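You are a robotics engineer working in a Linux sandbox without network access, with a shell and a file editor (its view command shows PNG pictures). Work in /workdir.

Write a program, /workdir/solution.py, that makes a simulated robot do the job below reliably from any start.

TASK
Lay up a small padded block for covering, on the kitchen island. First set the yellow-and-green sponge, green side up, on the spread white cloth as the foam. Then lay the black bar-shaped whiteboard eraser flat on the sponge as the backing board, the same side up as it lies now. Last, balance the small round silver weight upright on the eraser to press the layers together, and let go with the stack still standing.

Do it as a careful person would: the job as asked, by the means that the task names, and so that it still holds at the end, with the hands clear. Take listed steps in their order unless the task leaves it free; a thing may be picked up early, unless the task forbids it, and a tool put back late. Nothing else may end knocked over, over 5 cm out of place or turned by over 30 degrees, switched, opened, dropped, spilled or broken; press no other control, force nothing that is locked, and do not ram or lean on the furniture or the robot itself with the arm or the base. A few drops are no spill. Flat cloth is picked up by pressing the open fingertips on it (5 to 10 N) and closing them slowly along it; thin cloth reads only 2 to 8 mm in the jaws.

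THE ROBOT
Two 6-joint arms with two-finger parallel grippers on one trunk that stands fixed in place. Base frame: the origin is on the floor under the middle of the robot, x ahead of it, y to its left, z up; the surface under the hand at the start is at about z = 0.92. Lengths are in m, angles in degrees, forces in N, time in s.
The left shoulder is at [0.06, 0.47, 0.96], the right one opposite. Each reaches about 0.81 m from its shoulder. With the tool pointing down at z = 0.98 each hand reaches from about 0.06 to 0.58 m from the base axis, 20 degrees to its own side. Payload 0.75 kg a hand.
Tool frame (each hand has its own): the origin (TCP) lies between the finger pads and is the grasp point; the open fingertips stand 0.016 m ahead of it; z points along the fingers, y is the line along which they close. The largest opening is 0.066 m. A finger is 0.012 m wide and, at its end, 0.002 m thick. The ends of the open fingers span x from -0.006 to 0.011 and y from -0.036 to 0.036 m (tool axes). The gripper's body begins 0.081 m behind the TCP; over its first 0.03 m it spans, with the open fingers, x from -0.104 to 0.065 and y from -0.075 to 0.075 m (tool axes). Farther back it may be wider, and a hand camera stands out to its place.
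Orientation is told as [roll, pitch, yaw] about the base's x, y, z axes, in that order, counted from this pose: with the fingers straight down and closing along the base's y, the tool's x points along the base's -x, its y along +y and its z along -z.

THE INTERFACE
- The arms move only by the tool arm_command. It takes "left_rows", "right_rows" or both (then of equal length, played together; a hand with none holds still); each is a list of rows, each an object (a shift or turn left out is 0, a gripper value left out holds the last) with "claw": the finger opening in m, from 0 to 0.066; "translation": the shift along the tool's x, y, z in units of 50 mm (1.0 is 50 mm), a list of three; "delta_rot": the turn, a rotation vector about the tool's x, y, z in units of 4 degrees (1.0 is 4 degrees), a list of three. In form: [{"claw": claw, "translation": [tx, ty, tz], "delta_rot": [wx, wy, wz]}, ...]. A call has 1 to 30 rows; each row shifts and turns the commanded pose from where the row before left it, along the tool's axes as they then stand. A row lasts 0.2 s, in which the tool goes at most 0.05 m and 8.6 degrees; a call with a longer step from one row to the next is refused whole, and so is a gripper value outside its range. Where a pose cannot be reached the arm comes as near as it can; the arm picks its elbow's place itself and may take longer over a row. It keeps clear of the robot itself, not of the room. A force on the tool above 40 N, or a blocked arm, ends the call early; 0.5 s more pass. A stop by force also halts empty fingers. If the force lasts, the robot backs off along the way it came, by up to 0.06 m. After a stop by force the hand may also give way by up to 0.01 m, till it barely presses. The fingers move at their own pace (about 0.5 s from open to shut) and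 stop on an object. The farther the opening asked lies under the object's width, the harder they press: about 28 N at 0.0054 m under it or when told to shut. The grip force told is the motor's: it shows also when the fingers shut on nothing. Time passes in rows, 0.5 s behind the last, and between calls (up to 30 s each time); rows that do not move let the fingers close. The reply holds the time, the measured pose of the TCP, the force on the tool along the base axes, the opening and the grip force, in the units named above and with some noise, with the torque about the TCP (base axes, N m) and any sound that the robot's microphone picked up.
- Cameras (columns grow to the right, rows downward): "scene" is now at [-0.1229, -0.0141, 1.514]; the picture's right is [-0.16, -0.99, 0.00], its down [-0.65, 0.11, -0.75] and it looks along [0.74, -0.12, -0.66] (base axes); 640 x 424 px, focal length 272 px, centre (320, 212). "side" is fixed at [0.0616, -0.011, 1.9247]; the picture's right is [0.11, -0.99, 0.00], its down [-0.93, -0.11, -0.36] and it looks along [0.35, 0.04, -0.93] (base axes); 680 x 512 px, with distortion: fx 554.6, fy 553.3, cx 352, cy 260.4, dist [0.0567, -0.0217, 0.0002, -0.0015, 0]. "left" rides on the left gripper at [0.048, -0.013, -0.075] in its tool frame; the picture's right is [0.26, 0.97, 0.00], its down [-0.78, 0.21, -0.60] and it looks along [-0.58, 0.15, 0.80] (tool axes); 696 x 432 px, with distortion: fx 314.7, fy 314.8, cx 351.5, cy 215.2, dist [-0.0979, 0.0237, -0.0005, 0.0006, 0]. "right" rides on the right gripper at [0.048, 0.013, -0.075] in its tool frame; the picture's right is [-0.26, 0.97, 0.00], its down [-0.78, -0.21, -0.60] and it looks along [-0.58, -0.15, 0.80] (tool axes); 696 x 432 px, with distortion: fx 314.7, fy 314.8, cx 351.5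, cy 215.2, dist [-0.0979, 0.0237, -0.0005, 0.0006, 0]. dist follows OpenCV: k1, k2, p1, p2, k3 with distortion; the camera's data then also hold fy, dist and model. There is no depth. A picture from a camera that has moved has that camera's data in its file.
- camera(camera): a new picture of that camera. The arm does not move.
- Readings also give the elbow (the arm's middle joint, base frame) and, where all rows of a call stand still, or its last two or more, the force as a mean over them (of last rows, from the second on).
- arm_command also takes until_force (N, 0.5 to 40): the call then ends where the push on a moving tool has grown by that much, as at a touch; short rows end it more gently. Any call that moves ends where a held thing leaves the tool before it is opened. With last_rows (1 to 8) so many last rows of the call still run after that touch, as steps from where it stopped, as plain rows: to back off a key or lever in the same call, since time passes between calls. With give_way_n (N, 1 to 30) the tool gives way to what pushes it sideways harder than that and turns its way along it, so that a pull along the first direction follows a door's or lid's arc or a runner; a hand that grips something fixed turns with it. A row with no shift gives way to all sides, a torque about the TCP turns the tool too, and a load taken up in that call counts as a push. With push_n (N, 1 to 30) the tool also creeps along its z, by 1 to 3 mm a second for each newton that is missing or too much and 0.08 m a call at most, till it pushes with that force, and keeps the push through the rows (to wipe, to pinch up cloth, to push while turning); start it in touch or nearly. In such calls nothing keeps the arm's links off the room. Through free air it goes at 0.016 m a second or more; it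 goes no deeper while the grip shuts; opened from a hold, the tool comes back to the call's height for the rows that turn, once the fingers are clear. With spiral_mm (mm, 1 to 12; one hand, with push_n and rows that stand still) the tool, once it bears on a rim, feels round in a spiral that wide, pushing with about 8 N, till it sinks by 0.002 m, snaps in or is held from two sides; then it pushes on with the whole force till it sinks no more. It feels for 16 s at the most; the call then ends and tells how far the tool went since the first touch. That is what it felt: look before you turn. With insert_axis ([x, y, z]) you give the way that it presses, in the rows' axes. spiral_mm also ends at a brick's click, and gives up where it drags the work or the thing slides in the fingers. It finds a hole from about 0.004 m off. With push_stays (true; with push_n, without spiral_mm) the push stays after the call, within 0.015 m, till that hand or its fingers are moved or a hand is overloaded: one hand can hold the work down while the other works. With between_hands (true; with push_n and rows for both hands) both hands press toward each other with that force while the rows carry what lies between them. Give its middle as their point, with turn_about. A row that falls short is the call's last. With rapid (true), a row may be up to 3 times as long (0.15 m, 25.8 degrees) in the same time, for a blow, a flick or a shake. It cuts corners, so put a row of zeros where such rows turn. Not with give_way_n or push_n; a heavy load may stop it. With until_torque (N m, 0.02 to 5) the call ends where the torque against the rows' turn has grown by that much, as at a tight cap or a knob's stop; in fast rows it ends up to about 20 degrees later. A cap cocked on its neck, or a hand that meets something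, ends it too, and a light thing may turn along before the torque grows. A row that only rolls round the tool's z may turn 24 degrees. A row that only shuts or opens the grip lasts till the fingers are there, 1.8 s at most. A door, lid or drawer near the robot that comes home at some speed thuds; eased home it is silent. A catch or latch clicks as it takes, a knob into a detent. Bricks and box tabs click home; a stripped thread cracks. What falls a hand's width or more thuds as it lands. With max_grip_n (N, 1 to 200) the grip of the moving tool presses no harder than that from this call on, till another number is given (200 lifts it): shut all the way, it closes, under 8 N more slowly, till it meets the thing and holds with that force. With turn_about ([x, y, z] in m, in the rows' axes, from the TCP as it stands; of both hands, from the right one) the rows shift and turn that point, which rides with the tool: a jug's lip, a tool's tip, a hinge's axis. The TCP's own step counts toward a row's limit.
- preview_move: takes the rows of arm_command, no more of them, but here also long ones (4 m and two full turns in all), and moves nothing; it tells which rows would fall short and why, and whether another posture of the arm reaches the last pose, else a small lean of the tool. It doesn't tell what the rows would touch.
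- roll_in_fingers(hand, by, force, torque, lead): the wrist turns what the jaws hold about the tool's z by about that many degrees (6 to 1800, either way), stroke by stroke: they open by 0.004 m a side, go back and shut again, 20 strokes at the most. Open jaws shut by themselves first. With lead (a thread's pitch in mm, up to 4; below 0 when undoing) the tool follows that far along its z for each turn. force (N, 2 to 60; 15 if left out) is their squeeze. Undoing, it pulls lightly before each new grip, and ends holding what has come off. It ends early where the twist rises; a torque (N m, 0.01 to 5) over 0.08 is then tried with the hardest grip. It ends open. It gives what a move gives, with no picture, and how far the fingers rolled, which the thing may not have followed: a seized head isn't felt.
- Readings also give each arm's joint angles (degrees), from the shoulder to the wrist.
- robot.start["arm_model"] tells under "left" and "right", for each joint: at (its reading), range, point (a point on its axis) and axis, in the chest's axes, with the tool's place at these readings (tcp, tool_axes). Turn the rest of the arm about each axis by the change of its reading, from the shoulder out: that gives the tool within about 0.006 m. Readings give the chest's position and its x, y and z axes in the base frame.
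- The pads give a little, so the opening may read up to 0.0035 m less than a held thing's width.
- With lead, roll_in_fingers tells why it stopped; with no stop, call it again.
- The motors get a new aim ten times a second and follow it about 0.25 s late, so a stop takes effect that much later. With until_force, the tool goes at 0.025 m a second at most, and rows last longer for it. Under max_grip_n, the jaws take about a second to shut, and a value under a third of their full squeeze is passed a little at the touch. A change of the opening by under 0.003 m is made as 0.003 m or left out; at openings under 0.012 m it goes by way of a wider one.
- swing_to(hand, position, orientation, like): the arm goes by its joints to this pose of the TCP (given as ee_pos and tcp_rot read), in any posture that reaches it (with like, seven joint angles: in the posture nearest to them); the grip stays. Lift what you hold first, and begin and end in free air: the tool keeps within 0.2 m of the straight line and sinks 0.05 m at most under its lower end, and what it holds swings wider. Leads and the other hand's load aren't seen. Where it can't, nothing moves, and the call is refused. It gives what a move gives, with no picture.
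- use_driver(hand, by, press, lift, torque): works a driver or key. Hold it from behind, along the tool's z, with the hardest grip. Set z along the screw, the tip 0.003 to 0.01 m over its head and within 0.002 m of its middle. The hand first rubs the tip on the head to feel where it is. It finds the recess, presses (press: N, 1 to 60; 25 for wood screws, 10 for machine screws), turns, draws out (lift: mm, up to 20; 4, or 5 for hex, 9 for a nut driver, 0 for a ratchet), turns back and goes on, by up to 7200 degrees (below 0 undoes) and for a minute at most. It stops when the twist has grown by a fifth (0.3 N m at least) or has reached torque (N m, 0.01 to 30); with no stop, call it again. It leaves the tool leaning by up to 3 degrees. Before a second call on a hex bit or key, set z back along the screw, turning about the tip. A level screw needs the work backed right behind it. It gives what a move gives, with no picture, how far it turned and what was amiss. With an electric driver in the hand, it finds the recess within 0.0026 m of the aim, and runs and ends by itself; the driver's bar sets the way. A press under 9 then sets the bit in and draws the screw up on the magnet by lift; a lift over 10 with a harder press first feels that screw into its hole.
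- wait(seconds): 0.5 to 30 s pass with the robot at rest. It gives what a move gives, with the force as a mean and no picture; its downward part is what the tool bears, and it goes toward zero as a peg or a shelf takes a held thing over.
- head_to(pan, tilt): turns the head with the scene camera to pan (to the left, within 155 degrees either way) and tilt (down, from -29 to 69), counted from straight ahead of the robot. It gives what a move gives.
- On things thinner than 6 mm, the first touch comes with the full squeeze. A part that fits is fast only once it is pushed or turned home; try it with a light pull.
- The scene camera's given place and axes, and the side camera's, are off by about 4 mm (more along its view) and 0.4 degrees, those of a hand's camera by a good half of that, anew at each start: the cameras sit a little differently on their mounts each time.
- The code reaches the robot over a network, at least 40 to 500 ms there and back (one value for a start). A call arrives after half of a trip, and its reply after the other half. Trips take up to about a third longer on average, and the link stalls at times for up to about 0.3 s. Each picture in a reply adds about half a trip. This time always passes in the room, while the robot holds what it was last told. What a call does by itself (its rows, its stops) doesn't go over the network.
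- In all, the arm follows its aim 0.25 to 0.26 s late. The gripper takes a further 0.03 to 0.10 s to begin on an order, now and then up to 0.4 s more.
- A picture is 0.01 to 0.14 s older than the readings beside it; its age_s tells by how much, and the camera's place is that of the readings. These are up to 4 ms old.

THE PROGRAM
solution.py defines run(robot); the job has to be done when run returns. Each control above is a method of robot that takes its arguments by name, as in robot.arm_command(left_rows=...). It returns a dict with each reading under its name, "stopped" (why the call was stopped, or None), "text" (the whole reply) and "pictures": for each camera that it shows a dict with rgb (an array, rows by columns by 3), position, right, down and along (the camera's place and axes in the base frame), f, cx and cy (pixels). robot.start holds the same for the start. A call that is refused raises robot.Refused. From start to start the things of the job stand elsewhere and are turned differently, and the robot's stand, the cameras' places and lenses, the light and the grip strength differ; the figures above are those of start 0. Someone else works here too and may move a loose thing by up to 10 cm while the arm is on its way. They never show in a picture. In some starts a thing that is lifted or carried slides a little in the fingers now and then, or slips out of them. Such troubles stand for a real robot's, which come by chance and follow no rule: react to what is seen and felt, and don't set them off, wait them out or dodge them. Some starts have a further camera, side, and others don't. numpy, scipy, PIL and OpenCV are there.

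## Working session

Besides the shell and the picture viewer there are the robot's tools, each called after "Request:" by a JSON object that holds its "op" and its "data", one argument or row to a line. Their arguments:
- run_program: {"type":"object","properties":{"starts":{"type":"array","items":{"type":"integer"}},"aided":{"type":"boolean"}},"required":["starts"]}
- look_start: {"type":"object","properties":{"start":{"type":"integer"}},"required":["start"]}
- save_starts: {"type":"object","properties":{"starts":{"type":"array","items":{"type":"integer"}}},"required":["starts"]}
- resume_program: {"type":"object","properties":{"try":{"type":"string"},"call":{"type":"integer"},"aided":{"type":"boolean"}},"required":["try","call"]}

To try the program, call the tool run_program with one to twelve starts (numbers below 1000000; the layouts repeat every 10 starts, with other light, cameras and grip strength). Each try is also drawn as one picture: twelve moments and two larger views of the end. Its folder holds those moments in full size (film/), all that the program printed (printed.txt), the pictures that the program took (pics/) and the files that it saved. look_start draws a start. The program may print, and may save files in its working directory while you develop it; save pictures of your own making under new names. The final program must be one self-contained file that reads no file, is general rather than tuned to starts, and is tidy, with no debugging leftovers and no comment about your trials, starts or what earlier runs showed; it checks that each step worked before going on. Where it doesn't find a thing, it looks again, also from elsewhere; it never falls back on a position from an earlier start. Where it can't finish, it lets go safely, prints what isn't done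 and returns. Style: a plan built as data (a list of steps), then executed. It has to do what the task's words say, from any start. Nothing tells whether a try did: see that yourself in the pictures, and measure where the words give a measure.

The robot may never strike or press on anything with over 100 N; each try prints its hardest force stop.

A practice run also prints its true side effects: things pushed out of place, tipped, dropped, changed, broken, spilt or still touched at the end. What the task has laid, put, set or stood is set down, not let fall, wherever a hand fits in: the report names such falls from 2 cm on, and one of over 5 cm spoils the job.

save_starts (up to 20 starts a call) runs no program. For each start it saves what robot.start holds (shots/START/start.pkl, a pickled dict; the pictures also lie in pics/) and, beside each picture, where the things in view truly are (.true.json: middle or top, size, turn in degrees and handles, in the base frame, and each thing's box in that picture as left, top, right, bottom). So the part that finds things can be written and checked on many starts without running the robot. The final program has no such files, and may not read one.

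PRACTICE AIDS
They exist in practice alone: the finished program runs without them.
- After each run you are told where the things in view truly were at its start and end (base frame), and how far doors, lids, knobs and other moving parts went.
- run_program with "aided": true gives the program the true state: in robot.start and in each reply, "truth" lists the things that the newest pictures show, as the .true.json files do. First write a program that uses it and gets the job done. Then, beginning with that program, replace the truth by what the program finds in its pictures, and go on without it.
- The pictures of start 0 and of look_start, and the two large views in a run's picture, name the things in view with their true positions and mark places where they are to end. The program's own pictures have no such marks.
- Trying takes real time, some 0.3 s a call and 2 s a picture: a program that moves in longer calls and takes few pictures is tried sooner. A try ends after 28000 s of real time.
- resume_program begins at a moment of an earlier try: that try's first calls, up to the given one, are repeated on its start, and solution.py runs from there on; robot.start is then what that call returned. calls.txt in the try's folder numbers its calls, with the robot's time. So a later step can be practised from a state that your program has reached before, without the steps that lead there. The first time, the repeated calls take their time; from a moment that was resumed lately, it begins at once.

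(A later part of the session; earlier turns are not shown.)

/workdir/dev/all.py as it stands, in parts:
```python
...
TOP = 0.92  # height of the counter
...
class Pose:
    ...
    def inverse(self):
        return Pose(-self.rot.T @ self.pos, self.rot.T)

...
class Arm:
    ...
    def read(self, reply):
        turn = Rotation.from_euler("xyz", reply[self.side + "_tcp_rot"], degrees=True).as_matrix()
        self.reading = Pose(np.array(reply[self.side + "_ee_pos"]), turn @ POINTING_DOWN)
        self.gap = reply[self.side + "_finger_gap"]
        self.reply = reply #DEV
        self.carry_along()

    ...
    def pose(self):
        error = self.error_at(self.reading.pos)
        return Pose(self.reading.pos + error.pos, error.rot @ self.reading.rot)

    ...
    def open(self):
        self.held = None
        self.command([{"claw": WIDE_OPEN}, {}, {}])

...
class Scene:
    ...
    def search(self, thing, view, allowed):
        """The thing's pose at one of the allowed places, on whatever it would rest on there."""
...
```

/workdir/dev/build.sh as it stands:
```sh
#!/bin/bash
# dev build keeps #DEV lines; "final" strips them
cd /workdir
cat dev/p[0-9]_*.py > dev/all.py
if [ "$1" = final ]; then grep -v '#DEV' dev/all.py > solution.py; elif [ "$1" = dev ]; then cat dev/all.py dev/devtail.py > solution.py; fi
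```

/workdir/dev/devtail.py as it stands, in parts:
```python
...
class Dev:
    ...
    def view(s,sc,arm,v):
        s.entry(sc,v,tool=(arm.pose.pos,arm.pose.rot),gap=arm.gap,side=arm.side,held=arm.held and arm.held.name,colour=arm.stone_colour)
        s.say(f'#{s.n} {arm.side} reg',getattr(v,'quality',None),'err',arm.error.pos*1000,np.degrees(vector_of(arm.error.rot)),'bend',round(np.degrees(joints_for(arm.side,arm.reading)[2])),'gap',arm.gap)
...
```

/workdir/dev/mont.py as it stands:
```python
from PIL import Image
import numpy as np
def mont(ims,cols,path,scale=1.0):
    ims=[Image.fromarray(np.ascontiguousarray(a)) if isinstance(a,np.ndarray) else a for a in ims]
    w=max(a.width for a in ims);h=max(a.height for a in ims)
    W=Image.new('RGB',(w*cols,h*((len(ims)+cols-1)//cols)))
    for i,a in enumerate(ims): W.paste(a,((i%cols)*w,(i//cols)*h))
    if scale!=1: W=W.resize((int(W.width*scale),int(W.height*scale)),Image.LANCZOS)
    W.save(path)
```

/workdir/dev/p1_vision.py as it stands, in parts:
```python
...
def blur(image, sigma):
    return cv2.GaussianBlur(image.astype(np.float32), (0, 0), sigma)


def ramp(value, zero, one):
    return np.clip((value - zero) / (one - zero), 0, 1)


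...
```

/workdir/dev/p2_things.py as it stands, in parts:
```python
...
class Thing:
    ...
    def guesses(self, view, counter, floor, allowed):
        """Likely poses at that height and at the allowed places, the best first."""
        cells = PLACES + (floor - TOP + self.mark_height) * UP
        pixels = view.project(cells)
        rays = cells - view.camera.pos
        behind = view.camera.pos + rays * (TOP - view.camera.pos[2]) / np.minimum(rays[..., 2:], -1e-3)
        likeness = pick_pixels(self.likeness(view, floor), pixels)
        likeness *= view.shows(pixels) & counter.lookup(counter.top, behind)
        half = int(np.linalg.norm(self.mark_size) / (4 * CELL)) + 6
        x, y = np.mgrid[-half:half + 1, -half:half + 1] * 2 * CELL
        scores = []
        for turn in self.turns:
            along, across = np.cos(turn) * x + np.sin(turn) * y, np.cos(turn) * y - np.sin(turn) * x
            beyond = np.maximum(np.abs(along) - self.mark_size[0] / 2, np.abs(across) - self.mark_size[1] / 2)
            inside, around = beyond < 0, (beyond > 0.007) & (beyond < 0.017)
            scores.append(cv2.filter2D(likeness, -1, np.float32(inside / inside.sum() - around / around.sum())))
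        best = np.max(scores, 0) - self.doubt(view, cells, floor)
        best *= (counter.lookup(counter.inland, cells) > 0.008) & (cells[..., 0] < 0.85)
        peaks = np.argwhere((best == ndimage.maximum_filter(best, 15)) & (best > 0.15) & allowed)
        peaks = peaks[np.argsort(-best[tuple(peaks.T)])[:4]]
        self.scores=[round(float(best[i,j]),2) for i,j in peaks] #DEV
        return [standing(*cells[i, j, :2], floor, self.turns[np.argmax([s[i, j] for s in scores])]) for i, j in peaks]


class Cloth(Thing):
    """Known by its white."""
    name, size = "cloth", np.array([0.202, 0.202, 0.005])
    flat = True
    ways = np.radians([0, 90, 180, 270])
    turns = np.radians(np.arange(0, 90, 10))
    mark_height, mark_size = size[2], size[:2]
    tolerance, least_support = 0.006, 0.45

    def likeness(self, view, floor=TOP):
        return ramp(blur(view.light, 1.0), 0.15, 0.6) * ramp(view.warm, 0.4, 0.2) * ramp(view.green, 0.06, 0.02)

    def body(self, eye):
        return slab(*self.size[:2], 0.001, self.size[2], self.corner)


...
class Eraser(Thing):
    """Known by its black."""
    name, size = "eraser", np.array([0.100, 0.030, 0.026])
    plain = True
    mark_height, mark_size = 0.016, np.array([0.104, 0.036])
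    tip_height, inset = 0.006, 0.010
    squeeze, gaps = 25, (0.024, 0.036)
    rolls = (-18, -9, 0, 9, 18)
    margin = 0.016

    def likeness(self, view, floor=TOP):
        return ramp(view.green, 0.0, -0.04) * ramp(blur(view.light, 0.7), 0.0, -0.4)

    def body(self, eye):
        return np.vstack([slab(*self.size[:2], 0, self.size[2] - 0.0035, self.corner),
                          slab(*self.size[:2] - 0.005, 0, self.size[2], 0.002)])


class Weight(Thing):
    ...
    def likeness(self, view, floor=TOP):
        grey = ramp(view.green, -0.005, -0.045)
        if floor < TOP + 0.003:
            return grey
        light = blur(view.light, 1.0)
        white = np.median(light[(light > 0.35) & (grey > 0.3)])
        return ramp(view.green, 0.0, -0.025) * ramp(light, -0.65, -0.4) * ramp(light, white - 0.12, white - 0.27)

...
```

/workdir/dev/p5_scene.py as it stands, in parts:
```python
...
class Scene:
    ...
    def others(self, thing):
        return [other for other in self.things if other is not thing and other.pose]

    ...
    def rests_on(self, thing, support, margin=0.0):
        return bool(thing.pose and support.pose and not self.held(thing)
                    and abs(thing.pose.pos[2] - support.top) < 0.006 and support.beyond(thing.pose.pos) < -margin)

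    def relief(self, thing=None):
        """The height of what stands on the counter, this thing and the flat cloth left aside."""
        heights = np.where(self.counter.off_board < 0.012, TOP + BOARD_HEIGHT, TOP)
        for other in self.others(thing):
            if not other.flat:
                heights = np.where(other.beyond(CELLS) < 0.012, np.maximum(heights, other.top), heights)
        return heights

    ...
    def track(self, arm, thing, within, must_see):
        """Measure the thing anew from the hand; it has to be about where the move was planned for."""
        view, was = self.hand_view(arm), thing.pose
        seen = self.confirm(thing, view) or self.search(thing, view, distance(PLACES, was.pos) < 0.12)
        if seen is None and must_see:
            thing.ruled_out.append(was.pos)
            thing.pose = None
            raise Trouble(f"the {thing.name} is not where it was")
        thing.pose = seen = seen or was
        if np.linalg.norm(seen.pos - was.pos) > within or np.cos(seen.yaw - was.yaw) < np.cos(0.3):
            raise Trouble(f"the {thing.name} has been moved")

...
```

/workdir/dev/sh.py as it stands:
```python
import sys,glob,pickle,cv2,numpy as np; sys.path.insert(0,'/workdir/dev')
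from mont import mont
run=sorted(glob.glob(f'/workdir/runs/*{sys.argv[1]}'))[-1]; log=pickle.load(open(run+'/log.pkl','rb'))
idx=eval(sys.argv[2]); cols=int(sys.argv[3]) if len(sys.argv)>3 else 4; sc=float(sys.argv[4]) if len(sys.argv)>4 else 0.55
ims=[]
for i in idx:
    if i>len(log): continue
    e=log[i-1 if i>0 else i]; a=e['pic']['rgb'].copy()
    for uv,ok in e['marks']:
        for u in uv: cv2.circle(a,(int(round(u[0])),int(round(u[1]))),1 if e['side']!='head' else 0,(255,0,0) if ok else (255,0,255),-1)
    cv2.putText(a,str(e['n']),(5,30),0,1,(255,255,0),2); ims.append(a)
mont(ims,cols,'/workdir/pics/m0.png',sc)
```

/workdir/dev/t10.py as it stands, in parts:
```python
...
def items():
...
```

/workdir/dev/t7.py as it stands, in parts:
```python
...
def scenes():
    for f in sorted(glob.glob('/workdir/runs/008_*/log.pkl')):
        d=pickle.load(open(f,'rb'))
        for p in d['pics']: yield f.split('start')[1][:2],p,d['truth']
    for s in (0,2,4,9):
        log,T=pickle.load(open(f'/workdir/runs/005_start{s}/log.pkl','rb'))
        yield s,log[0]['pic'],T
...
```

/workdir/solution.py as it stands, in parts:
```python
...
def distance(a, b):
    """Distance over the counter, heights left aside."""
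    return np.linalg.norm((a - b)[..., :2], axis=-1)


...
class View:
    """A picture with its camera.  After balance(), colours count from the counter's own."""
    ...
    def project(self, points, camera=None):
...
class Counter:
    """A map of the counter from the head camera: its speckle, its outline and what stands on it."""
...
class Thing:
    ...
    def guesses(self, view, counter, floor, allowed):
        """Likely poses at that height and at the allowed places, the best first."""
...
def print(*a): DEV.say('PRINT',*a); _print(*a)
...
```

```bash
cd /workdir; cat > dev/z3.py <<'E'
import sys; sys.path.insert(0,'/workdir/dev')
from t7 import *
import solution as S
rows=[]
for s,pic,T in scenes():
    v=S.View(pic); C=S.Counter(v); r=[]
    for n,dz in (('sponge',.015),('whiteboard eraser',.013),('dish cloth',0),('napkin weight',.009)):
        p=np.array(T[n]['centre'])+[0,0,dz]; th={'s':S.Sponge,'w':S.Eraser,'d':S.Cloth,'n':S.Weight}[n[0]]()
        g=th.guesses(v,C,0.92,S.distance(S.PLACES,p)<0.04)
        if not g: r+=[np.nan]*2; continue
        u=v.project(g[0].pos+[0,0,th.mark_height]).round().astype(int); sl=np.s_[u[1]-2:u[1]+3,u[0]-2:u[0]+3]
        r+=[np.median(v.light[sl]),np.median(v.green[sl])]
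    rows.append(r)
np.set_printoptions(precision=2); print('sponge L,G eraser L,G cloth L,G weight L,G'); print(np.nanpercentile(rows,[0,10,50,90,100],axis=0),len(rows))
E
python dev/z3.py
```

```text
sponge L,G eraser L,G cloth L,G weight L,G
[[-0.27  0.27 -1.12 -0.07  0.57 -0.06 -0.08 -0.06]
 [-0.24  0.28 -0.79 -0.07  0.62 -0.05 -0.01 -0.06]
 [-0.14  0.3  -0.72 -0.06  0.7  -0.04  0.07 -0.05]
 [-0.05  0.36 -0.63 -0.05  0.73 -0.03  0.25 -0.04]
 [-0.04  0.38 -0.62 -0.05  0.76 -0.02  0.29 -0.03]] 28
```

```bash
cd /workdir; python - <<'E'
def sub(path, old, new):
    s=open(path).read(); assert s.count(old)>=1, (path, old); open(path,'w').write(s.replace(old,new,1))
p='/workdir/dev/p2_things.py'
sub(p,'''        return ramp(view.green, 0.0, -0.04) * ramp(blur(view.light, 0.7), 0.0, -0.4)
''','''        if floor > TOP + 0.02:  # the sponge's green bleeds into its edges
            return ramp(view.green, 0.16, 0.04) * ramp(blur(view.light, 0.7), -0.2, -0.5)
        return ramp(view.green, 0.0, -0.04) * ramp(blur(view.light, 0.7), 0.0, -0.4)
''')
sub(p,'inside, around = beyond < 0, (beyond','inside, around = (beyond < 0) & (beyond > -0.035), (beyond')
sub(p,'tolerance, least_support = 0.006, 0.45','tolerance, least_support, least_fill = 0.006, 0.45, 0.45')
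sub(p,'ramp(light, -0.65, -0.4)','ramp(light, -0.55, -0.3)')
E
dev/build.sh dev; python dev/ts.py fresh '020_*' | cut -c1-170
```

```text
_start5  | c [ 3 -1 -1] (0.83, 1.0, 1.0) | s [ 2  0 -1] (1.0, 0.99, 1.0) | e [-2  1  0] (0.97, 0.97, 1.0) | w [-1  0  0] 0.83
_start5  | c [ 5 -1 -1] (0.75, 0.73, 0.74) | s [ 2  1 -2] (0.97, 0.96, 1.0) | e [-1  1  0] (0.97, 0.97, 1.0) | w [-4  0  0] 0.67
_start5  | c [ 5  0 -1] (0.75, 0.63, 0.83) | s [ 3  3 -1] (0.76, 0.82, 0.3) | e [ 0  0 -1] (1.0, 0.97, 1.0) | w [-4  0  0] 0.67
_start5  | c [ 6 -1 -1] (0.68, 0.57, 0.92) | s MISSING (0.2, 0.33, 0.9) | e [ 314 -531  -37] (0.57, 0.83, 1.0) | w [ 68  14 -58] 0.98
_start7  | c [10  8 -1] (0.89, 1.0, 1.0) | s [ 9  6 -1] (1.0, 0.99, 1.0) | e [4 7 0] (1.0, 0.98, 1.0) | w [1 9 0] 0.7
_start7  | c [11  8 -1] (0.89, 0.79, 0.74) | s [ 9  8 -2] (1.0, 0.99, 1.0) | e [4 7 0] (1.0, 0.99, 1.0) | w [1 9 0] 0.73
_start7  | c [11  8 -1] (0.87, 0.74, 0.82) | s [10  6 -1] (0.9, 0.91, 0.33) | e [10  8 -1] (1.0, 0.98, 1.0) | w [1 9 0] 0.73
_start7  | c [11  8 -1] (0.82, 0.74, 0.82) | s [ 9  6 -1] (0.65, 0.68, 0.44) | e [8 8 0] (0.86, 0.76, 1.0) | w [-1  8 -1] 0.94
_start9  | c [ 6 -4 -1] (0.93, 1.0, 1.0) | s [ 5 -3 -1] (1.0, 1.0, 1.0) | e [ 1 -3  0] (1.0, 0.99, 1.0) | w [-2 -3  0] 0.94
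_start9  | c [ 8 -4 -1] (0.86, 0.82, 0.73) | s [ 5 -3 -2] (1.0, 0.99, 1.0) | e [ 0 -3  0] (0.99, 0.99, 1.0) | w [-2 -3  0] 0.91
_start9  | c [ 8 -3 -1] (0.84, 0.76, 0.53) | s [ 6 -2 -2] (1.0, 0.98, 1.0) | e [ 4 -2  0] (0.96, 0.97, 0.88) | w [-2 -3  0] 0.94
```

```bash
cd /workdir; python - <<'E'
def sub(path, old, new):
    s=open(path).read(); assert s.count(old)>=1, (path, old); open(path,'w').write(s.replace(old,new,1))
sub('/workdir/dev/p2_things.py','''    tip_height, inset = 0.006, 0.010''','''    least_support = 0.68
    tip_height, inset = 0.006, 0.010''')
p='/workdir/dev/p5_scene.py'
sub(p,'''                        thing.pose = seen
            if not''','''                        self.relocate(thing, seen)
            if not''')
sub(p,'''    def relief(self''','''    def relocate(self, thing, pose):
        """Take note of the thing's new pose; what rests on it is presumed to have gone along."""
        for other in self.others(thing):
            if self.rests_on(other, thing):
                self.relocate(other, pose @ thing.pose.inverse() @ other.pose)
        thing.pose = pose

    def relief(self''')
E
dev/build.sh dev; python dev/ts.py seq '020_*' | cut -c1-170 | tail -8
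```

```text
_start5  | c [ 3 -1 -1] (0.68, 0.91, 0.52) | s [ 2  1 -1] (0.84, 0.99, 0.15) | e [ 1  0 -1] (0.89, 0.8, 1.0) | w [-7  2 -1] 0.94
_start7  | c [10  8 -1] (0.89, 1.0, 1.0) | s [ 9  6 -1] (1.0, 0.99, 1.0) | e [4 7 0] (1.0, 0.98, 1.0) | w [1 9 0] 0.7
_start7  | c [10  8 -1] (0.89, 0.79, 0.74) | s [ 9  8 -2] (1.0, 0.99, 1.0) | e [4 7 0] (1.0, 0.99, 1.0) | w [1 9 0] 0.73
_start7  | c [10  8 -1] (0.88, 0.97, 0.55) | s [ 9  8 -1] (0.88, 0.91, 0.33) | e [10  8 -1] (1.0, 0.98, 1.0) | w [1 9 0] 0.73
_start7  | c [10  8 -1] (0.88, 0.98, 0.55) | s [ 8  8 -1] (0.87, 0.98, 0.15) | e [8 9 0] (0.86, 0.76, 1.0) | w [-1  8 -1] 0.94
_start9  | c [ 6 -4 -1] (0.93, 1.0, 1.0) | s [ 5 -3 -1] (1.0, 1.0, 1.0) | e [ 1 -3  0] (1.0, 0.99, 1.0) | w [-2 -3  0] 0.94
_start9  | c [ 6 -4 -1] (0.86, 0.82, 0.73) | s [ 5 -3 -2] (1.0, 0.99, 1.0) | e [ 1 -3  0] (0.99, 0.99, 1.0) | w [-2 -3  0] 0.91
_start9  | c [ 8 -4 -1] (0.84, 0.81, 0.4) | s [ 5 -8 -2] (1.0, 0.98, 1.0) | e [ 4 -2  0] (1.0, 0.98, 0.79) | w [-2 -3  0] 0.94
```

Request:
{"op": "run_program", "data": {
  "starts": [9,2,4,0,1,3],
  "aided": true
}}

```text
start 9: the program ran to its end; ended at 123 s after 67 calls; force stops 0; side effects: none; picture: runs/021_start9/film.png
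truly, at the start (base frame, m): sponge middle [0.46, -0.014, 0.936]; dish cloth middle [0.573, 0.168, 0.923], its own corners [[0.46, 0.257, 0.924], [0.481, 0.061, 0.923], [0.679, 0.082, 0.923], [0.657, 0.278, 0.923]], 100% lying open; whiteboard eraser middle [0.333, -0.071, 0.933], turned 121.0 degrees; napkin weight middle [0.392, 0.202, 0.933], turned -61.0 degrees; squeezed lime wedge middle [0.481, -0.27, 0.952], turned -90.0 degrees; squeezed lime wedge middle [0.511, -0.33, 0.952], turned -40.0 degrees; butcher block board middle [0.441, -0.395, 0.932], turned -90.0 degrees; squeezed lime wedge middle [0.481, -0.39, 0.952], turned 10.0 degrees
truly, at the end (base frame, m): sponge middle [0.577, 0.169, 0.941]; dish cloth middle [0.602, 0.194, 0.923], its own corners [[0.468, 0.247, 0.924], [0.544, 0.066, 0.923], [0.727, 0.14, 0.923], [0.652, 0.323, 0.923]], 100% lying open; whiteboard eraser middle [0.58, 0.168, 0.97], turned 150.0 degrees; napkin weight middle [0.585, 0.166, 0.996], turned -44.0 degrees; butcher block board middle [0.441, -0.395, 0.932], turned -90.0 degrees; squeezed lime wedge middle [0.481, -0.39, 0.952], turned 10.0 degrees; squeezed lime wedge middle [0.511, -0.33, 0.952], turned -40.0 degrees; squeezed lime wedge middle [0.481, -0.27, 0.952], turned -90.0 degrees
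Done: the stack stands, and the hands are clear.

start 2: the program ran to its end; ended at 118 s after 73 calls; force stops 0; side effects: none; picture: runs/021_start2/film.png
truly, at the start (base frame, m): sponge middle [0.692, -0.238, 0.936]; dish cloth middle [0.523, -0.082, 0.923], its own corners [[0.41, 0.007, 0.924], [0.431, -0.189, 0.923], [0.629, -0.168, 0.923], [0.607, 0.028, 0.923]], 100% lying open; whiteboard eraser middle [0.41, -0.315, 0.933], turned -113.0 degrees; napkin weight middle [0.685, 0.109, 0.933], turned -160.0 degrees
truly, at the end (base frame, m): sponge middle [0.528, -0.082, 0.941]; dish cloth middle [0.523, -0.082, 0.923], its own corners [[0.411, 0.007, 0.924], [0.432, -0.189, 0.923], [0.63, -0.168, 0.923], [0.608, 0.028, 0.923]], 100% lying open; whiteboard eraser middle [0.53, -0.081, 0.97], turned -125.0 degrees; napkin weight middle [0.685, 0.109, 0.933], turned -160.0 degrees; butcher block board middle [0.607, -0.645, 0.932], turned -90.0 degrees; squeezed lime wedge middle [0.647, -0.64, 0.952], turned 10.0 degrees; squeezed lime wedge middle [0.647, -0.52, 0.952], turned -90.0 degrees; squeezed lime wedge middle [0.677, -0.58, 0.952], turned -40.0 degrees
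Looking again: the weight is not where it was
Looking again: the weight is not where it was
Looking again: neither arm can bring the weight to its place
Looking again: neither arm can bring the weight to its place
Looking again: neither arm can bring the weight to its place
Looking again: neither arm can bring the weight to its place
Looking again: neither arm can bring the weight to its place
Looking again: neither arm can bring the weight to its place
Looking again: neither arm can bring the weight to its place
Looking again: neither arm can bring the weight to its place
Looking again: neither arm can bring the weight to its place
Looking again: neither arm can bring the weight to its place
Looking again: neither arm can bring the weight to its place
Looking again: neither arm can bring the weight to its place
Looking again: neither arm can bring the weight to its place
Looking again: neither arm can bring the weight to its place
Looking again: neither arm can bring the weight to its place
Looking again: neither arm can bring the weight to its place
Not done: balance the weight upright on the eraser

start 4: the program ran to its end; ended at 206 s after 114 calls; force stops 0; side effects: none; picture: runs/021_start4/film.png
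truly, at the start (base frame, m): sponge middle [0.645, -0.267, 0.936]; dish cloth middle [0.523, -0.082, 0.923], its own corners [[0.41, 0.007, 0.924], [0.431, -0.189, 0.923], [0.629, -0.168, 0.923], [0.607, 0.028, 0.923]], 100% lying open; whiteboard eraser middle [0.514, -0.249, 0.933], turned 118.0 degrees; napkin weight middle [0.669, 0.148, 0.933], turned 73.0 degrees; butcher block board middle [0.593, -0.645, 0.932], turned -90.0 degrees; squeezed lime wedge middle [0.633, -0.64, 0.952], turned 10.0 degrees
truly, at the end (base frame, m): sponge middle [0.562, -0.137, 0.941]; dish cloth middle [0.555, -0.133, 0.923], its own corners [[0.474, -0.014, 0.924], [0.436, -0.207, 0.923], [0.631, -0.247, 0.923], [0.669, -0.053, 0.923]], 100% lying open; whiteboard eraser middle [0.566, -0.136, 0.97], turned 41.0 degrees; napkin weight middle [0.567, -0.137, 0.996], turned 45.0 degrees; butcher block board middle [0.593, -0.645, 0.932], turned -90.0 degrees; squeezed lime wedge middle [0.633, -0.64, 0.952], turned 10.0 degrees; squeezed lime wedge middle [0.633, -0.52, 0.952], turned -90.0 degrees; squeezed lime wedge middle [0.663, -0.58, 0.952], turned -40.0 degrees
Looking again: the sponge is not where it was
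Looking again: the weight has slipped out of the fingers
Done: the stack stands, and the hands are clear.

start 0: the program ran to its end; ended at 175 s after 91 calls; force stops 0; side effects: none; picture: runs/021_start0/film.png
truly, at the start (base frame, m): sponge middle [0.491, -0.319, 0.936]; dish cloth middle [0.523, -0.132, 0.923], its own corners [[0.41, -0.043, 0.924], [0.431, -0.239, 0.923], [0.629, -0.218, 0.923], [0.607, -0.022, 0.923]], 100% lying open; whiteboard eraser middle [0.37, -0.307, 0.933], turned -72.0 degrees; napkin weight middle [0.588, 0.063, 0.933], turned -139.0 degrees; squeezed lime wedge middle [0.537, -0.57, 0.952], turned -90.0 degrees; squeezed lime wedge middle [0.567, -0.63, 0.952], turned -40.0 degrees; butcher block board middle [0.497, -0.695, 0.932], turned -90.0 degrees; squeezed lime wedge middle [0.537, -0.69, 0.952], turned 10.0 degrees
truly, at the end (base frame, m): sponge middle [0.528, -0.13, 0.941]; dish cloth middle [0.523, -0.129, 0.923], its own corners [[0.41, -0.041, 0.924], [0.432, -0.236, 0.923], [0.63, -0.215, 0.923], [0.607, -0.019, 0.923]], 100% lying open; whiteboard eraser middle [0.53, -0.125, 0.97], turned -146.0 degrees; napkin weight middle [0.535, -0.123, 0.996], turned 179.0 degrees; butcher block board middle [0.497, -0.695, 0.932], turned -90.0 degrees; squeezed lime wedge middle [0.537, -0.57, 0.952], turned -90.0 degrees; squeezed lime wedge middle [0.537, -0.69, 0.952], turned 10.0 degrees; squeezed lime wedge middle [0.567, -0.63, 0.952], turned -40.0 degrees
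Done: the stack stands, and the hands are clear.

start 1: the program ran to its end; ended at 162 s after 91 calls; force stops 0; side effects: none; picture: runs/021_start1/film.png
truly, at the start (base frame, m): sponge middle [0.493, -0.069, 0.936]; dish cloth middle [0.573, 0.168, 0.923], its own corners [[0.46, 0.257, 0.924], [0.481, 0.061, 0.923], [0.679, 0.082, 0.923], [0.657, 0.278, 0.923]], 100% lying open; whiteboard eraser middle [0.366, 0.072, 0.933], turned -163.0 degrees; napkin weight middle [0.412, 0.244, 0.933], turned 11.0 degrees; squeezed lime wedge middle [0.477, -0.27, 0.952], turned -90.0 degrees; squeezed lime wedge middle [0.507, -0.33, 0.952], turned -40.0 degrees; butcher block board middle [0.437, -0.395, 0.932], turned -90.0 degrees; squeezed lime wedge middle [0.477, -0.39, 0.952], turned 10.0 degrees
truly, at the end (base frame, m): sponge middle [0.578, 0.166, 0.941]; dish cloth middle [0.573, 0.168, 0.923], its own corners [[0.46, 0.257, 0.924], [0.481, 0.061, 0.923], [0.679, 0.082, 0.923], [0.657, 0.278, 0.923]], 100% lying open; whiteboard eraser middle [0.58, 0.168, 0.969], turned 167.0 degrees; napkin weight middle [0.582, 0.167, 0.996], turned 13.0 degrees; butcher block board middle [0.437, -0.395, 0.932], turned -90.0 degrees; squeezed lime wedge middle [0.477, -0.39, 0.952], turned 10.0 degrees; squeezed lime wedge middle [0.507, -0.33, 0.952], turned -40.0 degrees; squeezed lime wedge middle [0.477, -0.27, 0.952], turned -90.0 degrees
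Done: the stack stands, and the hands are clear.

start 3: the program ran to its end; ended at 194 s after 118 calls; force stops 0; side effects: none; picture: runs/021_start3/film.png
truly, at the start (base frame, m): sponge middle [0.629, -0.312, 0.936]; dish cloth middle [0.523, -0.082, 0.923], its own corners [[0.41, 0.007, 0.924], [0.431, -0.189, 0.923], [0.629, -0.168, 0.923], [0.607, 0.028, 0.923]], 100% lying open; whiteboard eraser middle [0.503, -0.324, 0.933], turned -147.0 degrees; napkin weight middle [0.526, 0.094, 0.933], turned -55.0 degrees
truly, at the end (base frame, m): sponge middle [0.533, -0.077, 0.939]; dish cloth middle [0.488, -0.014, 0.927], its own corners [[0.373, 0.052, 0.924], [0.429, -0.136, 0.923], [0.572, -0.032, 0.935], [0.567, 0.09, 0.923]], 81% lying open; whiteboard eraser middle [0.545, -0.079, 0.967], turned -160.0 degrees; napkin weight middle [0.548, -0.082, 0.993], turned -110.0 degrees; butcher block board middle [0.633, -0.645, 0.932], turned -90.0 degrees; squeezed lime wedge middle [0.673, -0.64, 0.952], turned 10.0 degrees; squeezed lime wedge middle [0.673, -0.52, 0.952], turned -90.0 degrees
Looking again: the sponge is not where it was
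Done: the stack stands, and the hands are clear.
```

```bash
cd /workdir; cut -c1-150 runs/021_start3/dev.txt | grep -v "miss\|reg" | head -60
```

```text
#1 head 0
   search cloth (0.94, 1.0, 1.0) [532.5 -84.1 920. ] 6 dt [ 9.5 -2.1] [0.88]
   search sponge (1.0, 1.0, 1.0) [ 644.8 -320.   920. ] 159 dt [15.8 -8. ] [0.96]
   search eraser (0.99, 0.9, 1.0) [ 511.8 -330.5  920. ] 31 dt [ 8.8 -6.5] [0.78, 0.52, 0.2, 0.17]
   search weight 0.23 None dt None [0.21]
   search weight 0.31 None dt None [0.26]
   search weight 0.43 None dt None [0.34]
   search weight 0.86 [528.  94. 920.] 0 dt [ 2. -0.] [0.94, 0.57, 0.44, 0.43]
LEG sponge stack right cost 0.37 yaw/roll/tilt [ 11.   0. -20.] -> [ 35.   0. -20.] to [532.5 -84.1 925. ]
   confirm sponge (0.75, 1.0, 0.96) [ 638.8 -318.4  920.7] -20 dt [ 9.8 -6.4] 
   confirm sponge (1.0, 1.0, 1.0) [ 638.5 -318.3  921. ] -20 dt [ 9.5 -6.3] 
   confirm sponge (0.98, 0.93, 0.99) [ 638.4 -318.3  921.1] -20 dt [ 9.4 -6.3] 
gap 0.0355 3.2
   held sponge (0.0, 0.22, 0.56) None
   held sponge (0.0, 0.22, 0.52) None
   held sponge (0.0, 0.33, 0.52) None
   held sponge (0.89, 0.85, 0.5) [ 5.  -0.   7.1] [ 0.1  3.  -0.1]
   confirm sponge (0.32, 0.88, 0.99) None dt None 
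   confirm sponge (0.47, 1.0, 0.99) None dt None 
#11 head 0
   confirm cloth (0.09, 0.46, 0.56) None dt None 
   search cloth (0.62, 0.88, 0.7) [499.9 -37.5 920. ] 14 dt [ 13.9 -16.5] [0.52, 0.3, 0.24]
   confirm sponge (0.0, 0.05, 1.0) None dt None 
   search sponge (0.85, 0.97, 1.0) [546.5 -78.9 925. ] 22 dt [10.5 -2.9] [0.91]
   confirm eraser (1.0, 0.95, 1.0) [ 509.3 -331.2  920. ] 32 dt [ 6.3 -7.2] 
   confirm weight 0.9 [528.  94. 920.] 0 dt [ 2. -0.] 
LEG sponge stack right cost 0.37 yaw/roll/tilt [ 33.3   0.  -20. ] -> [ 34.9   0.  -20. ] to [499.9 -37.5 925. ]
   confirm sponge (0.56, 1.0, 1.0) [544.6 -79.  924.9] 21 dt [ 8.6 -3. ] 
   confirm sponge (0.5, 1.0, 1.0) None dt None 
   search sponge (0.5, 1.0, 1.0) None dt None [0.96]
   search sponge (0.0, 0.32, 0.76) None dt None [0.22, 0.22]
   search sponge (0.0, 0.32, 0.79) None dt None [0.22, 0.22]
PRINT Looking again: the sponge is not where it was
#14 head 0
   confirm cloth (0.6, 0.77, 0.87) [499.9 -37.4 920. ] 15 dt [ 13.9 -16.4] 
   confirm eraser (0.97, 0.93, 1.0) [ 510.7 -331.3  920. ] 33 dt [ 7.7 -7.3] 
   confirm weight 0.8 [528.  94. 920.] 0 dt [ 2. -0.] 
#15 head 1
#16 head 2
   search sponge (0.0, 0.62, 0.72) None dt None [0.39, 0.39, 0.39, 0.39]
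   search sponge (0.0, 0.61, 0.75) None dt None [0.39, 0.39, 0.39, 0.39]
   search sponge (0.53, 0.74, 0.5) None dt None [0.39, 0.39, 0.39, 0.39]
   search sponge (0.33, 0.59, 0.62) None dt None [0.39, 0.39, 0.39, 0.39]
   search sponge (0.67, 1.0, 1.0) [544.6 -77.5 925. ] 20 dt [ 8.6 -1.5] [0.99]
LEG eraser stack right cost 0.90 yaw/roll/tilt [ 18.1   0.  -30. ] -> [-22.2   0.  -30. ] to [544.6 -77.5 956. ]
   confirm eraser (1.0, 1.0, 0.98) [ 510.9 -331.   920.6] 33 dt [ 7.9 -7. ] 
   confirm eraser (0.98, 0.92, 0.99) [ 509.7 -331.7  920.7] 33 dt [ 6.7 -7.7] 
   confirm eraser (0.95, 0.75, 1.0) [ 509.7 -331.9  920.8] 32 dt [ 6.7 -7.9] 
gap 0.0293 26.3
   held eraser (0.86, 0.98, 0.92) [-1.5 -0.2  0.5] [-0.   1.3 -0.2]
   held eraser (0.91, 0.99, 0.91) [ 0.3 -0.2 -0.1] [ 0.  -0.2 -0.2]
   confirm sponge (0.89, 1.0, 0.14) [544.7 -77.8 925. ] 21 dt [ 8.7 -1.8] 
   held eraser (0.88, 1.0, 0.92) [ 0.  -0.   0.1] [-0.1  0.  -0.1]
   confirm sponge (0.72, 1.0, 0.12) [541.7 -78.8 925.1] 21 dt [ 5.7 -2.8] 
   held eraser (0.9, 1.0, 0.92) [0. 0. 0.] [-0.1  0.  -0. ]
   confirm sponge (0.78, 1.0, 0.11) [542.7 -78.8 925.2] 21 dt [ 6.7 -2.8] 
   held eraser (0.9, 1.0, 0.92) [ 0.1 -0.1  0. ] [-0.1  0.  -0. ]
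   confirm sponge (0.67, 1.0, 0.11) [540.9 -79.4 924.9] 21 dt [ 5.9 -3.4] 
   confirm eraser (0.65, 1.0, 1.0) None dt None 
   confirm eraser (0.64, 1.0, 1.0) None dt None 
```

View /workdir/runs/021_start3/film.png

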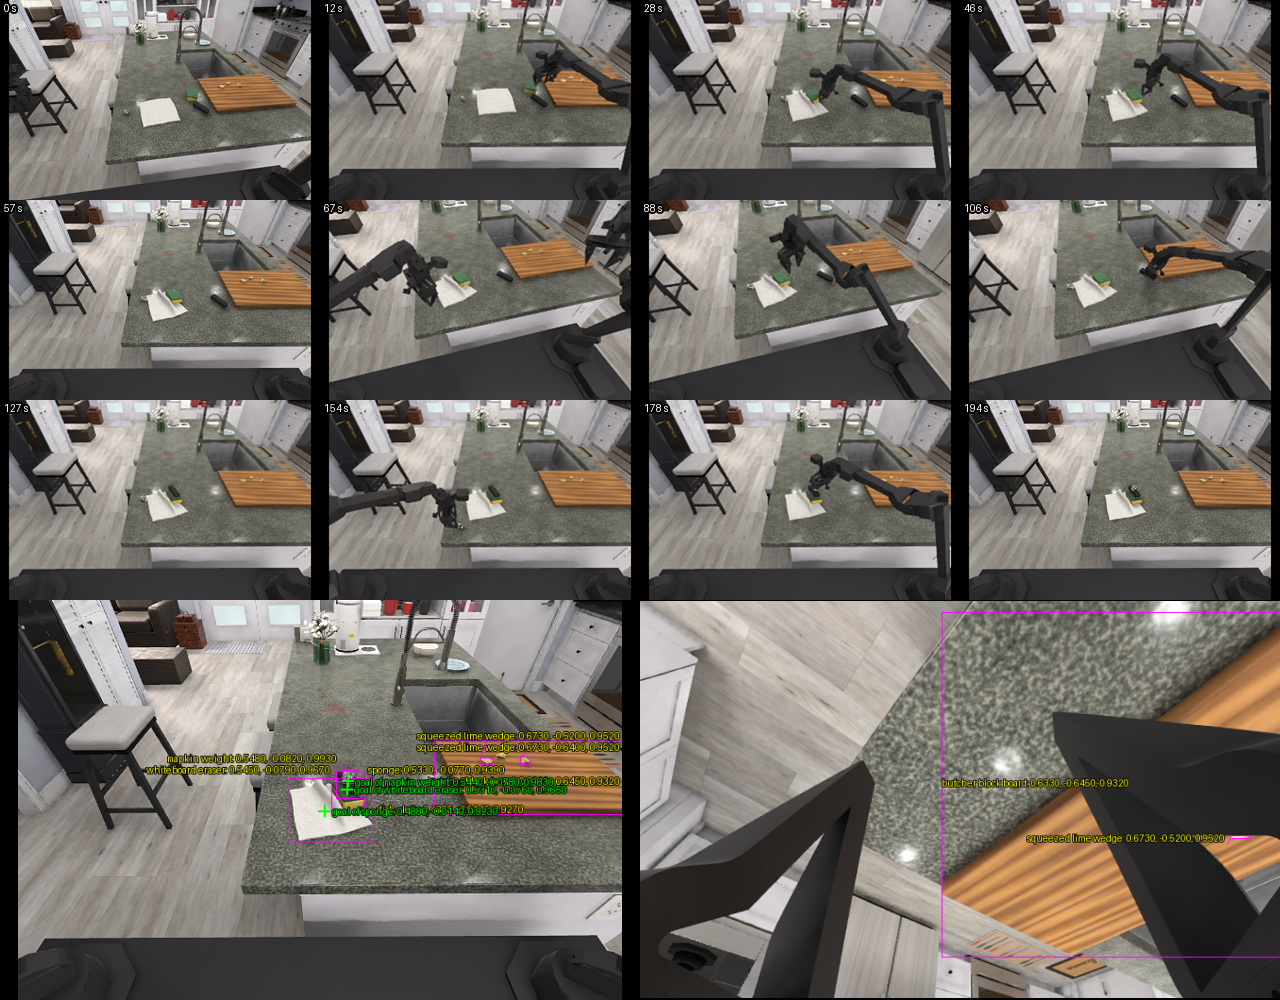

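```bash
cd /workdir; python dev/sh.py start3 '[5,6,7,8,9,10,11,12,13]' 3 0.75; python - <<'E'
import pickle
for s in (3,9,4):
    log=pickle.load(open(f'/workdir/runs/021_start{s}/log.pkl','rb')); last=None
    for e in log:
        c=e['truth'].get('dish cloth',{}).get('centre'); sp=e['truth'].get('sponge',{}).get('centre')
        if c!=last: print(s,e['n'],e['side'],e.get('held'),'cloth',c,'sponge',sp,'tool',e.get('tool',[[0]])[0].round(3) if 'tool' in e else '')
        last=c
E
sed -n 18,32p runs/021_start3/dev.txt | cut -c1-120; sed -n 12,26p runs/021_start3/calls.txt | cut -c1-150
```

```text
3 1 head None cloth [0.523, -0.082, 0.923] sponge [0.629, -0.312, 0.936] tool 
3 6 right sponge cloth [0.485, -0.032, 0.927] sponge [0.519, -0.091, 0.956] tool [ 0.5   -0.128  0.981]
3 7 right sponge cloth [0.485, -0.023, 0.928] sponge [0.529, -0.076, 0.949] tool [ 0.511 -0.117  0.966]
3 8 right sponge cloth [0.486, -0.021, 0.928] sponge [0.53, -0.073, 0.941] tool [ 0.51  -0.116  0.949]
3 32 right None cloth [0.486, -0.022, 0.928] sponge [0.534, -0.077, 0.94] tool [ 0.542 -0.078  0.978]
3 38 left weight cloth [0.489, -0.014, 0.928] sponge [0.534, -0.077, 0.94] tool [0.523 0.102 0.967]
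3 51 right weight cloth [0.489, -0.014, 0.927] sponge [0.533, -0.077, 0.939] tool [ 0.548 -0.082  1.001]
3 52 right None cloth [0.488, -0.014, 0.927] sponge [0.533, -0.077, 0.939] tool [ 0.548 -0.082  1.001]
9 1 head None cloth [0.573, 0.168, 0.923] sponge [0.46, -0.014, 0.936] tool 
9 6 left sponge cloth [0.579, 0.184, 0.923] sponge [0.559, 0.16, 0.96] tool [0.525 0.159 0.983]
9 7 left sponge cloth [0.597, 0.191, 0.923] sponge [0.575, 0.166, 0.948] tool [0.538 0.164 0.964]
9 8 left sponge cloth [0.601, 0.194, 0.923] sponge [0.577, 0.168, 0.941] tool [0.539 0.165 0.949]
9 9 left None cloth [0.602, 0.194, 0.923] sponge [0.577, 0.169, 0.942] tool [0.541 0.166 0.946]
4 1 head None cloth [0.523, -0.082, 0.923] sponge [0.645, -0.267, 0.936] tool 
4 18 right eraser cloth [0.542, -0.109, 0.923] sponge [0.548, -0.112, 0.94] tool [ 0.525 -0.08   0.981]
4 19 head None cloth [0.553, -0.128, 0.923] sponge [0.558, -0.133, 0.942] tool 
4 20 head None cloth [0.555, -0.133, 0.923] sponge [0.563, -0.137, 0.942] tool 
gap 0.0355 3.2
#5 right reg (43, 43) err [ 6.1 -8.5 -0.5] [-0.2  1.9 -1.3] bend 66 gap 0.0246
   held sponge (0.0, 0.22, 0.56) None
#6 right reg (49, 51) err [ 1.4 -7.9  0.3] [-0.1  2.1 -1.1] bend 56 gap 0.0226
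   held sponge (0.0, 0.22, 0.52) None
   miss [-13.8  -6.9  29.3] 0.0
#7 right reg (25, 29) err [ 1.2 -9.2 -0.4] [-0.   2.1 -0.7] bend 53 gap 0.0226
   held sponge (0.0, 0.33, 0.52) None
   miss [ 1.2 -1.1 14.8] 0.0
#8 right reg None err [ 1.2 -9.2 -0.4] [-0.   2.1 -0.7] bend 56 gap 0.0199
   held sponge (0.89, 0.85, 0.5) [ 5.  -0.   7.1] [ 0.1  3.  -0.1]
   miss [ 0.9  0.  -3. ] 0.0
#9 right reg (55, 66) err [-0.9 -9.2  0.5] [-0.   2.2 -0.8] bend 56 gap 0.0659
   confirm sponge (0.32, 0.88, 0.99) None dt None 
#10 right reg (130, 134) err [ 0.8 -7.1  0.2] [-0.3  2.1 -1.2] bend 54 gap 0.0659
12 22.4 s arm_command
13 22.5 s camera
14 26.3 s arm_command
15 26.3 s camera
16 27.8 s arm_command
17 27.9 s camera
18 30.2 s arm_command
19 30.3 s camera
20 32.0 s arm_command
21 32.1 s camera
22 34.9 s arm_command
23 34.9 s camera
24 40.3 s arm_command
25 40.4 s camera
26 46.0 s arm_command
```

View /workdir/pics/m0.png

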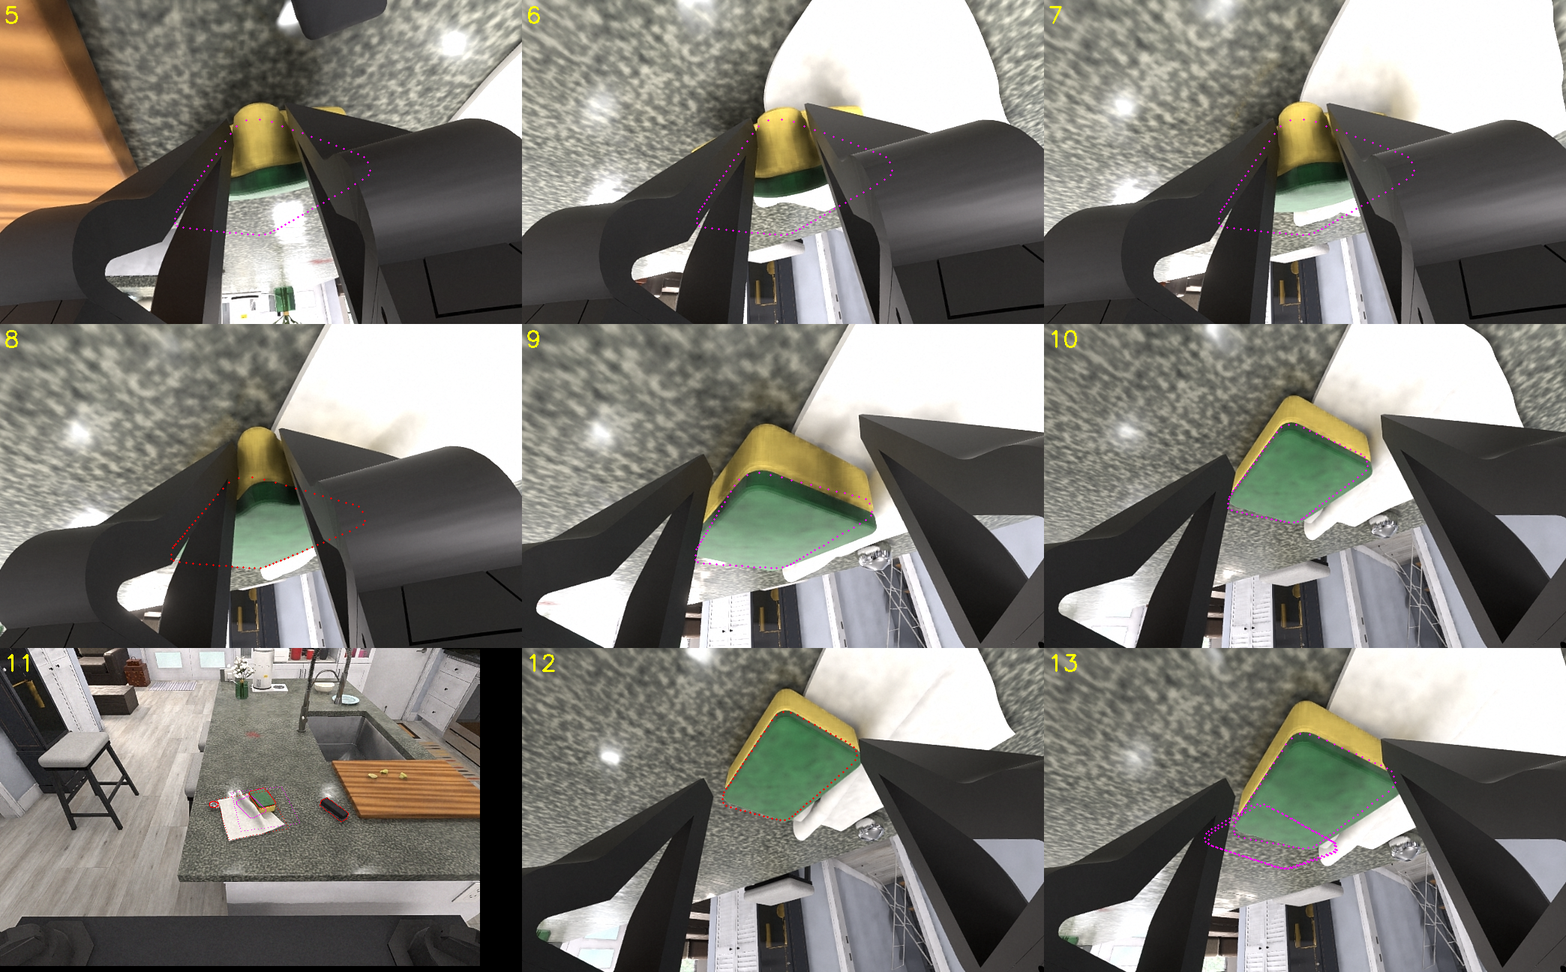

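```bash
cd /workdir; cat > dev/sg.py <<'E'
import pickle,glob,sys,numpy as np,re
for run in sorted(sum([glob.glob('/workdir/runs/'+g) for g in sys.argv[1:]],[])):
    log=pickle.load(open(run+'/log.pkl','rb')); txt=open(run+'/dev.txt').read()
    legs=re.findall(r'LEG sponge (\w+) (\w+).*?tilt \[(.*?)\]',txt); g=re.findall(r'gap (\S+) (\S+)\n#',txt)
    print(run[-11:],[(l[0],l[2].split()[-1]) for l in legs],re.search(r'\ngap (.*)',txt).group(1))
    for e in log:
        if e.get('held')=='sponge':
            t=e['truth']['sponge']; p,R=e['things']['sponge']
            print('    ',e['n'],'gap',e['gap'],'true-believed z',round((t['centre'][2]-p[2]-0.0155)*1000,1),'h',round((p[2]-.92)*1000),{k:v for k,v in t.items() if k not in('name','centre','box','boxes')} if e['n']==5 and run.endswith('3') else '')
E
python dev/sg.py '021_*' '020_*'
```

```text
/020_start5 [('stack', '-40.')] 0.0317 3.5
     5 gap 0.0315 true-believed z -2.9 h 27 
     6 gap 0.0315 true-believed z -3.4 h 28 
     7 gap 0.0315 true-believed z -3.5 h 24 
     8 gap 0.0315 true-believed z 1.5 h 4 
/020_start7 [('stack', '-20.')] 0.0372 2.9
     5 gap 0.0327 true-believed z 1.3 h 28 
     6 gap 0.0327 true-believed z 1.7 h 33 
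     7 gap 0.0327 true-believed z 2.2 h 19 
     8 gap 0.0327 true-believed z 3.5 h 2 
/020_start9 [('stack', '-25.')] 0.034 3.6
     6 gap 0.034 true-believed z -2.4 h 31 
     7 gap 0.034 true-believed z -2.3 h 39 
     8 gap 0.034 true-believed z -1.3 h 19 
     9 gap 0.034 true-believed z 1.5 h 4 
/021_start0 [('stack', '-10.')] 0.0374 3.2
     5 gap 0.0346 true-believed z -2.8 h 31 
     6 gap 0.0346 true-believed z -2.2 h 32 
     7 gap 0.0346 true-believed z -2.1 h 21 
     8 gap 0.0346 true-believed z 2.7 h 4 
/021_start1 [('shift', '-15.'), ('stack', '-20.')] 0.0367 2.8
     5 gap 0.0365 true-believed z 1.9 h 24 
     6 gap 0.0365 true-believed z 2.5 h 29 
     7 gap 0.0365 true-believed z 2.6 h 16 
     8 gap 0.0365 true-believed z 2.5 h -1 
     15 gap 0.0329 true-believed z 4.2 h 26 
     16 gap 0.0329 true-believed z 4.2 h 35 
     17 gap 0.0329 true-believed z 4.5 h 17 
     18 gap 0.0329 true-believed z 4.2 h 3 
/021_start2 [('stack', '-35.')] 0.0352 3.0
     5 gap 0.0329 true-believed z -3.1 h 31 
     6 gap 0.0329 true-believed z -3.0 h 26 
     7 gap 0.0329 true-believed z -2.6 h 18 
     8 gap 0.0329 true-believed z 1.5 h 5 
/021_start3 [('stack', '-20.'), ('stack', '-20.')] 0.0355 3.2
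     5 gap 0.0246 true-believed z -11.3 h 29 {'corners': [[0.675, -0.307, 0.944], [0.593, -0.272, 0.967], [0.57, -0.329, 0.964], [0.654, -0.361, 0.96]], 'top_z': 0.987}
     6 gap 0.0226 true-believed z -13.8 h 34 
     7 gap 0.0226 true-believed z -6.3 h 20 
     8 gap 0.0199 true-believed z 3.5 h 2 
/021_start4 [('stack', '-20.')] 0.0325 4.4
     5 gap 0.0325 true-believed z 2.0 h 25 
     6 gap 0.0325 true-believed z 1.4 h 31 
     7 gap 0.0325 true-believed z 2.2 h 20 
     8 gap 0.0325 true-believed z 2.5 h 4 
/021_start9 [('stack', '-25.')] 0.0352 3.5
     5 gap 0.0352 true-believed z -1.7 h 29 
     6 gap 0.034 true-believed z -12.8 h 37 
     7 gap 0.034 true-believed z -5.0 h 18 
     8 gap 0.0329 true-believed z 2.0 h 4 
```

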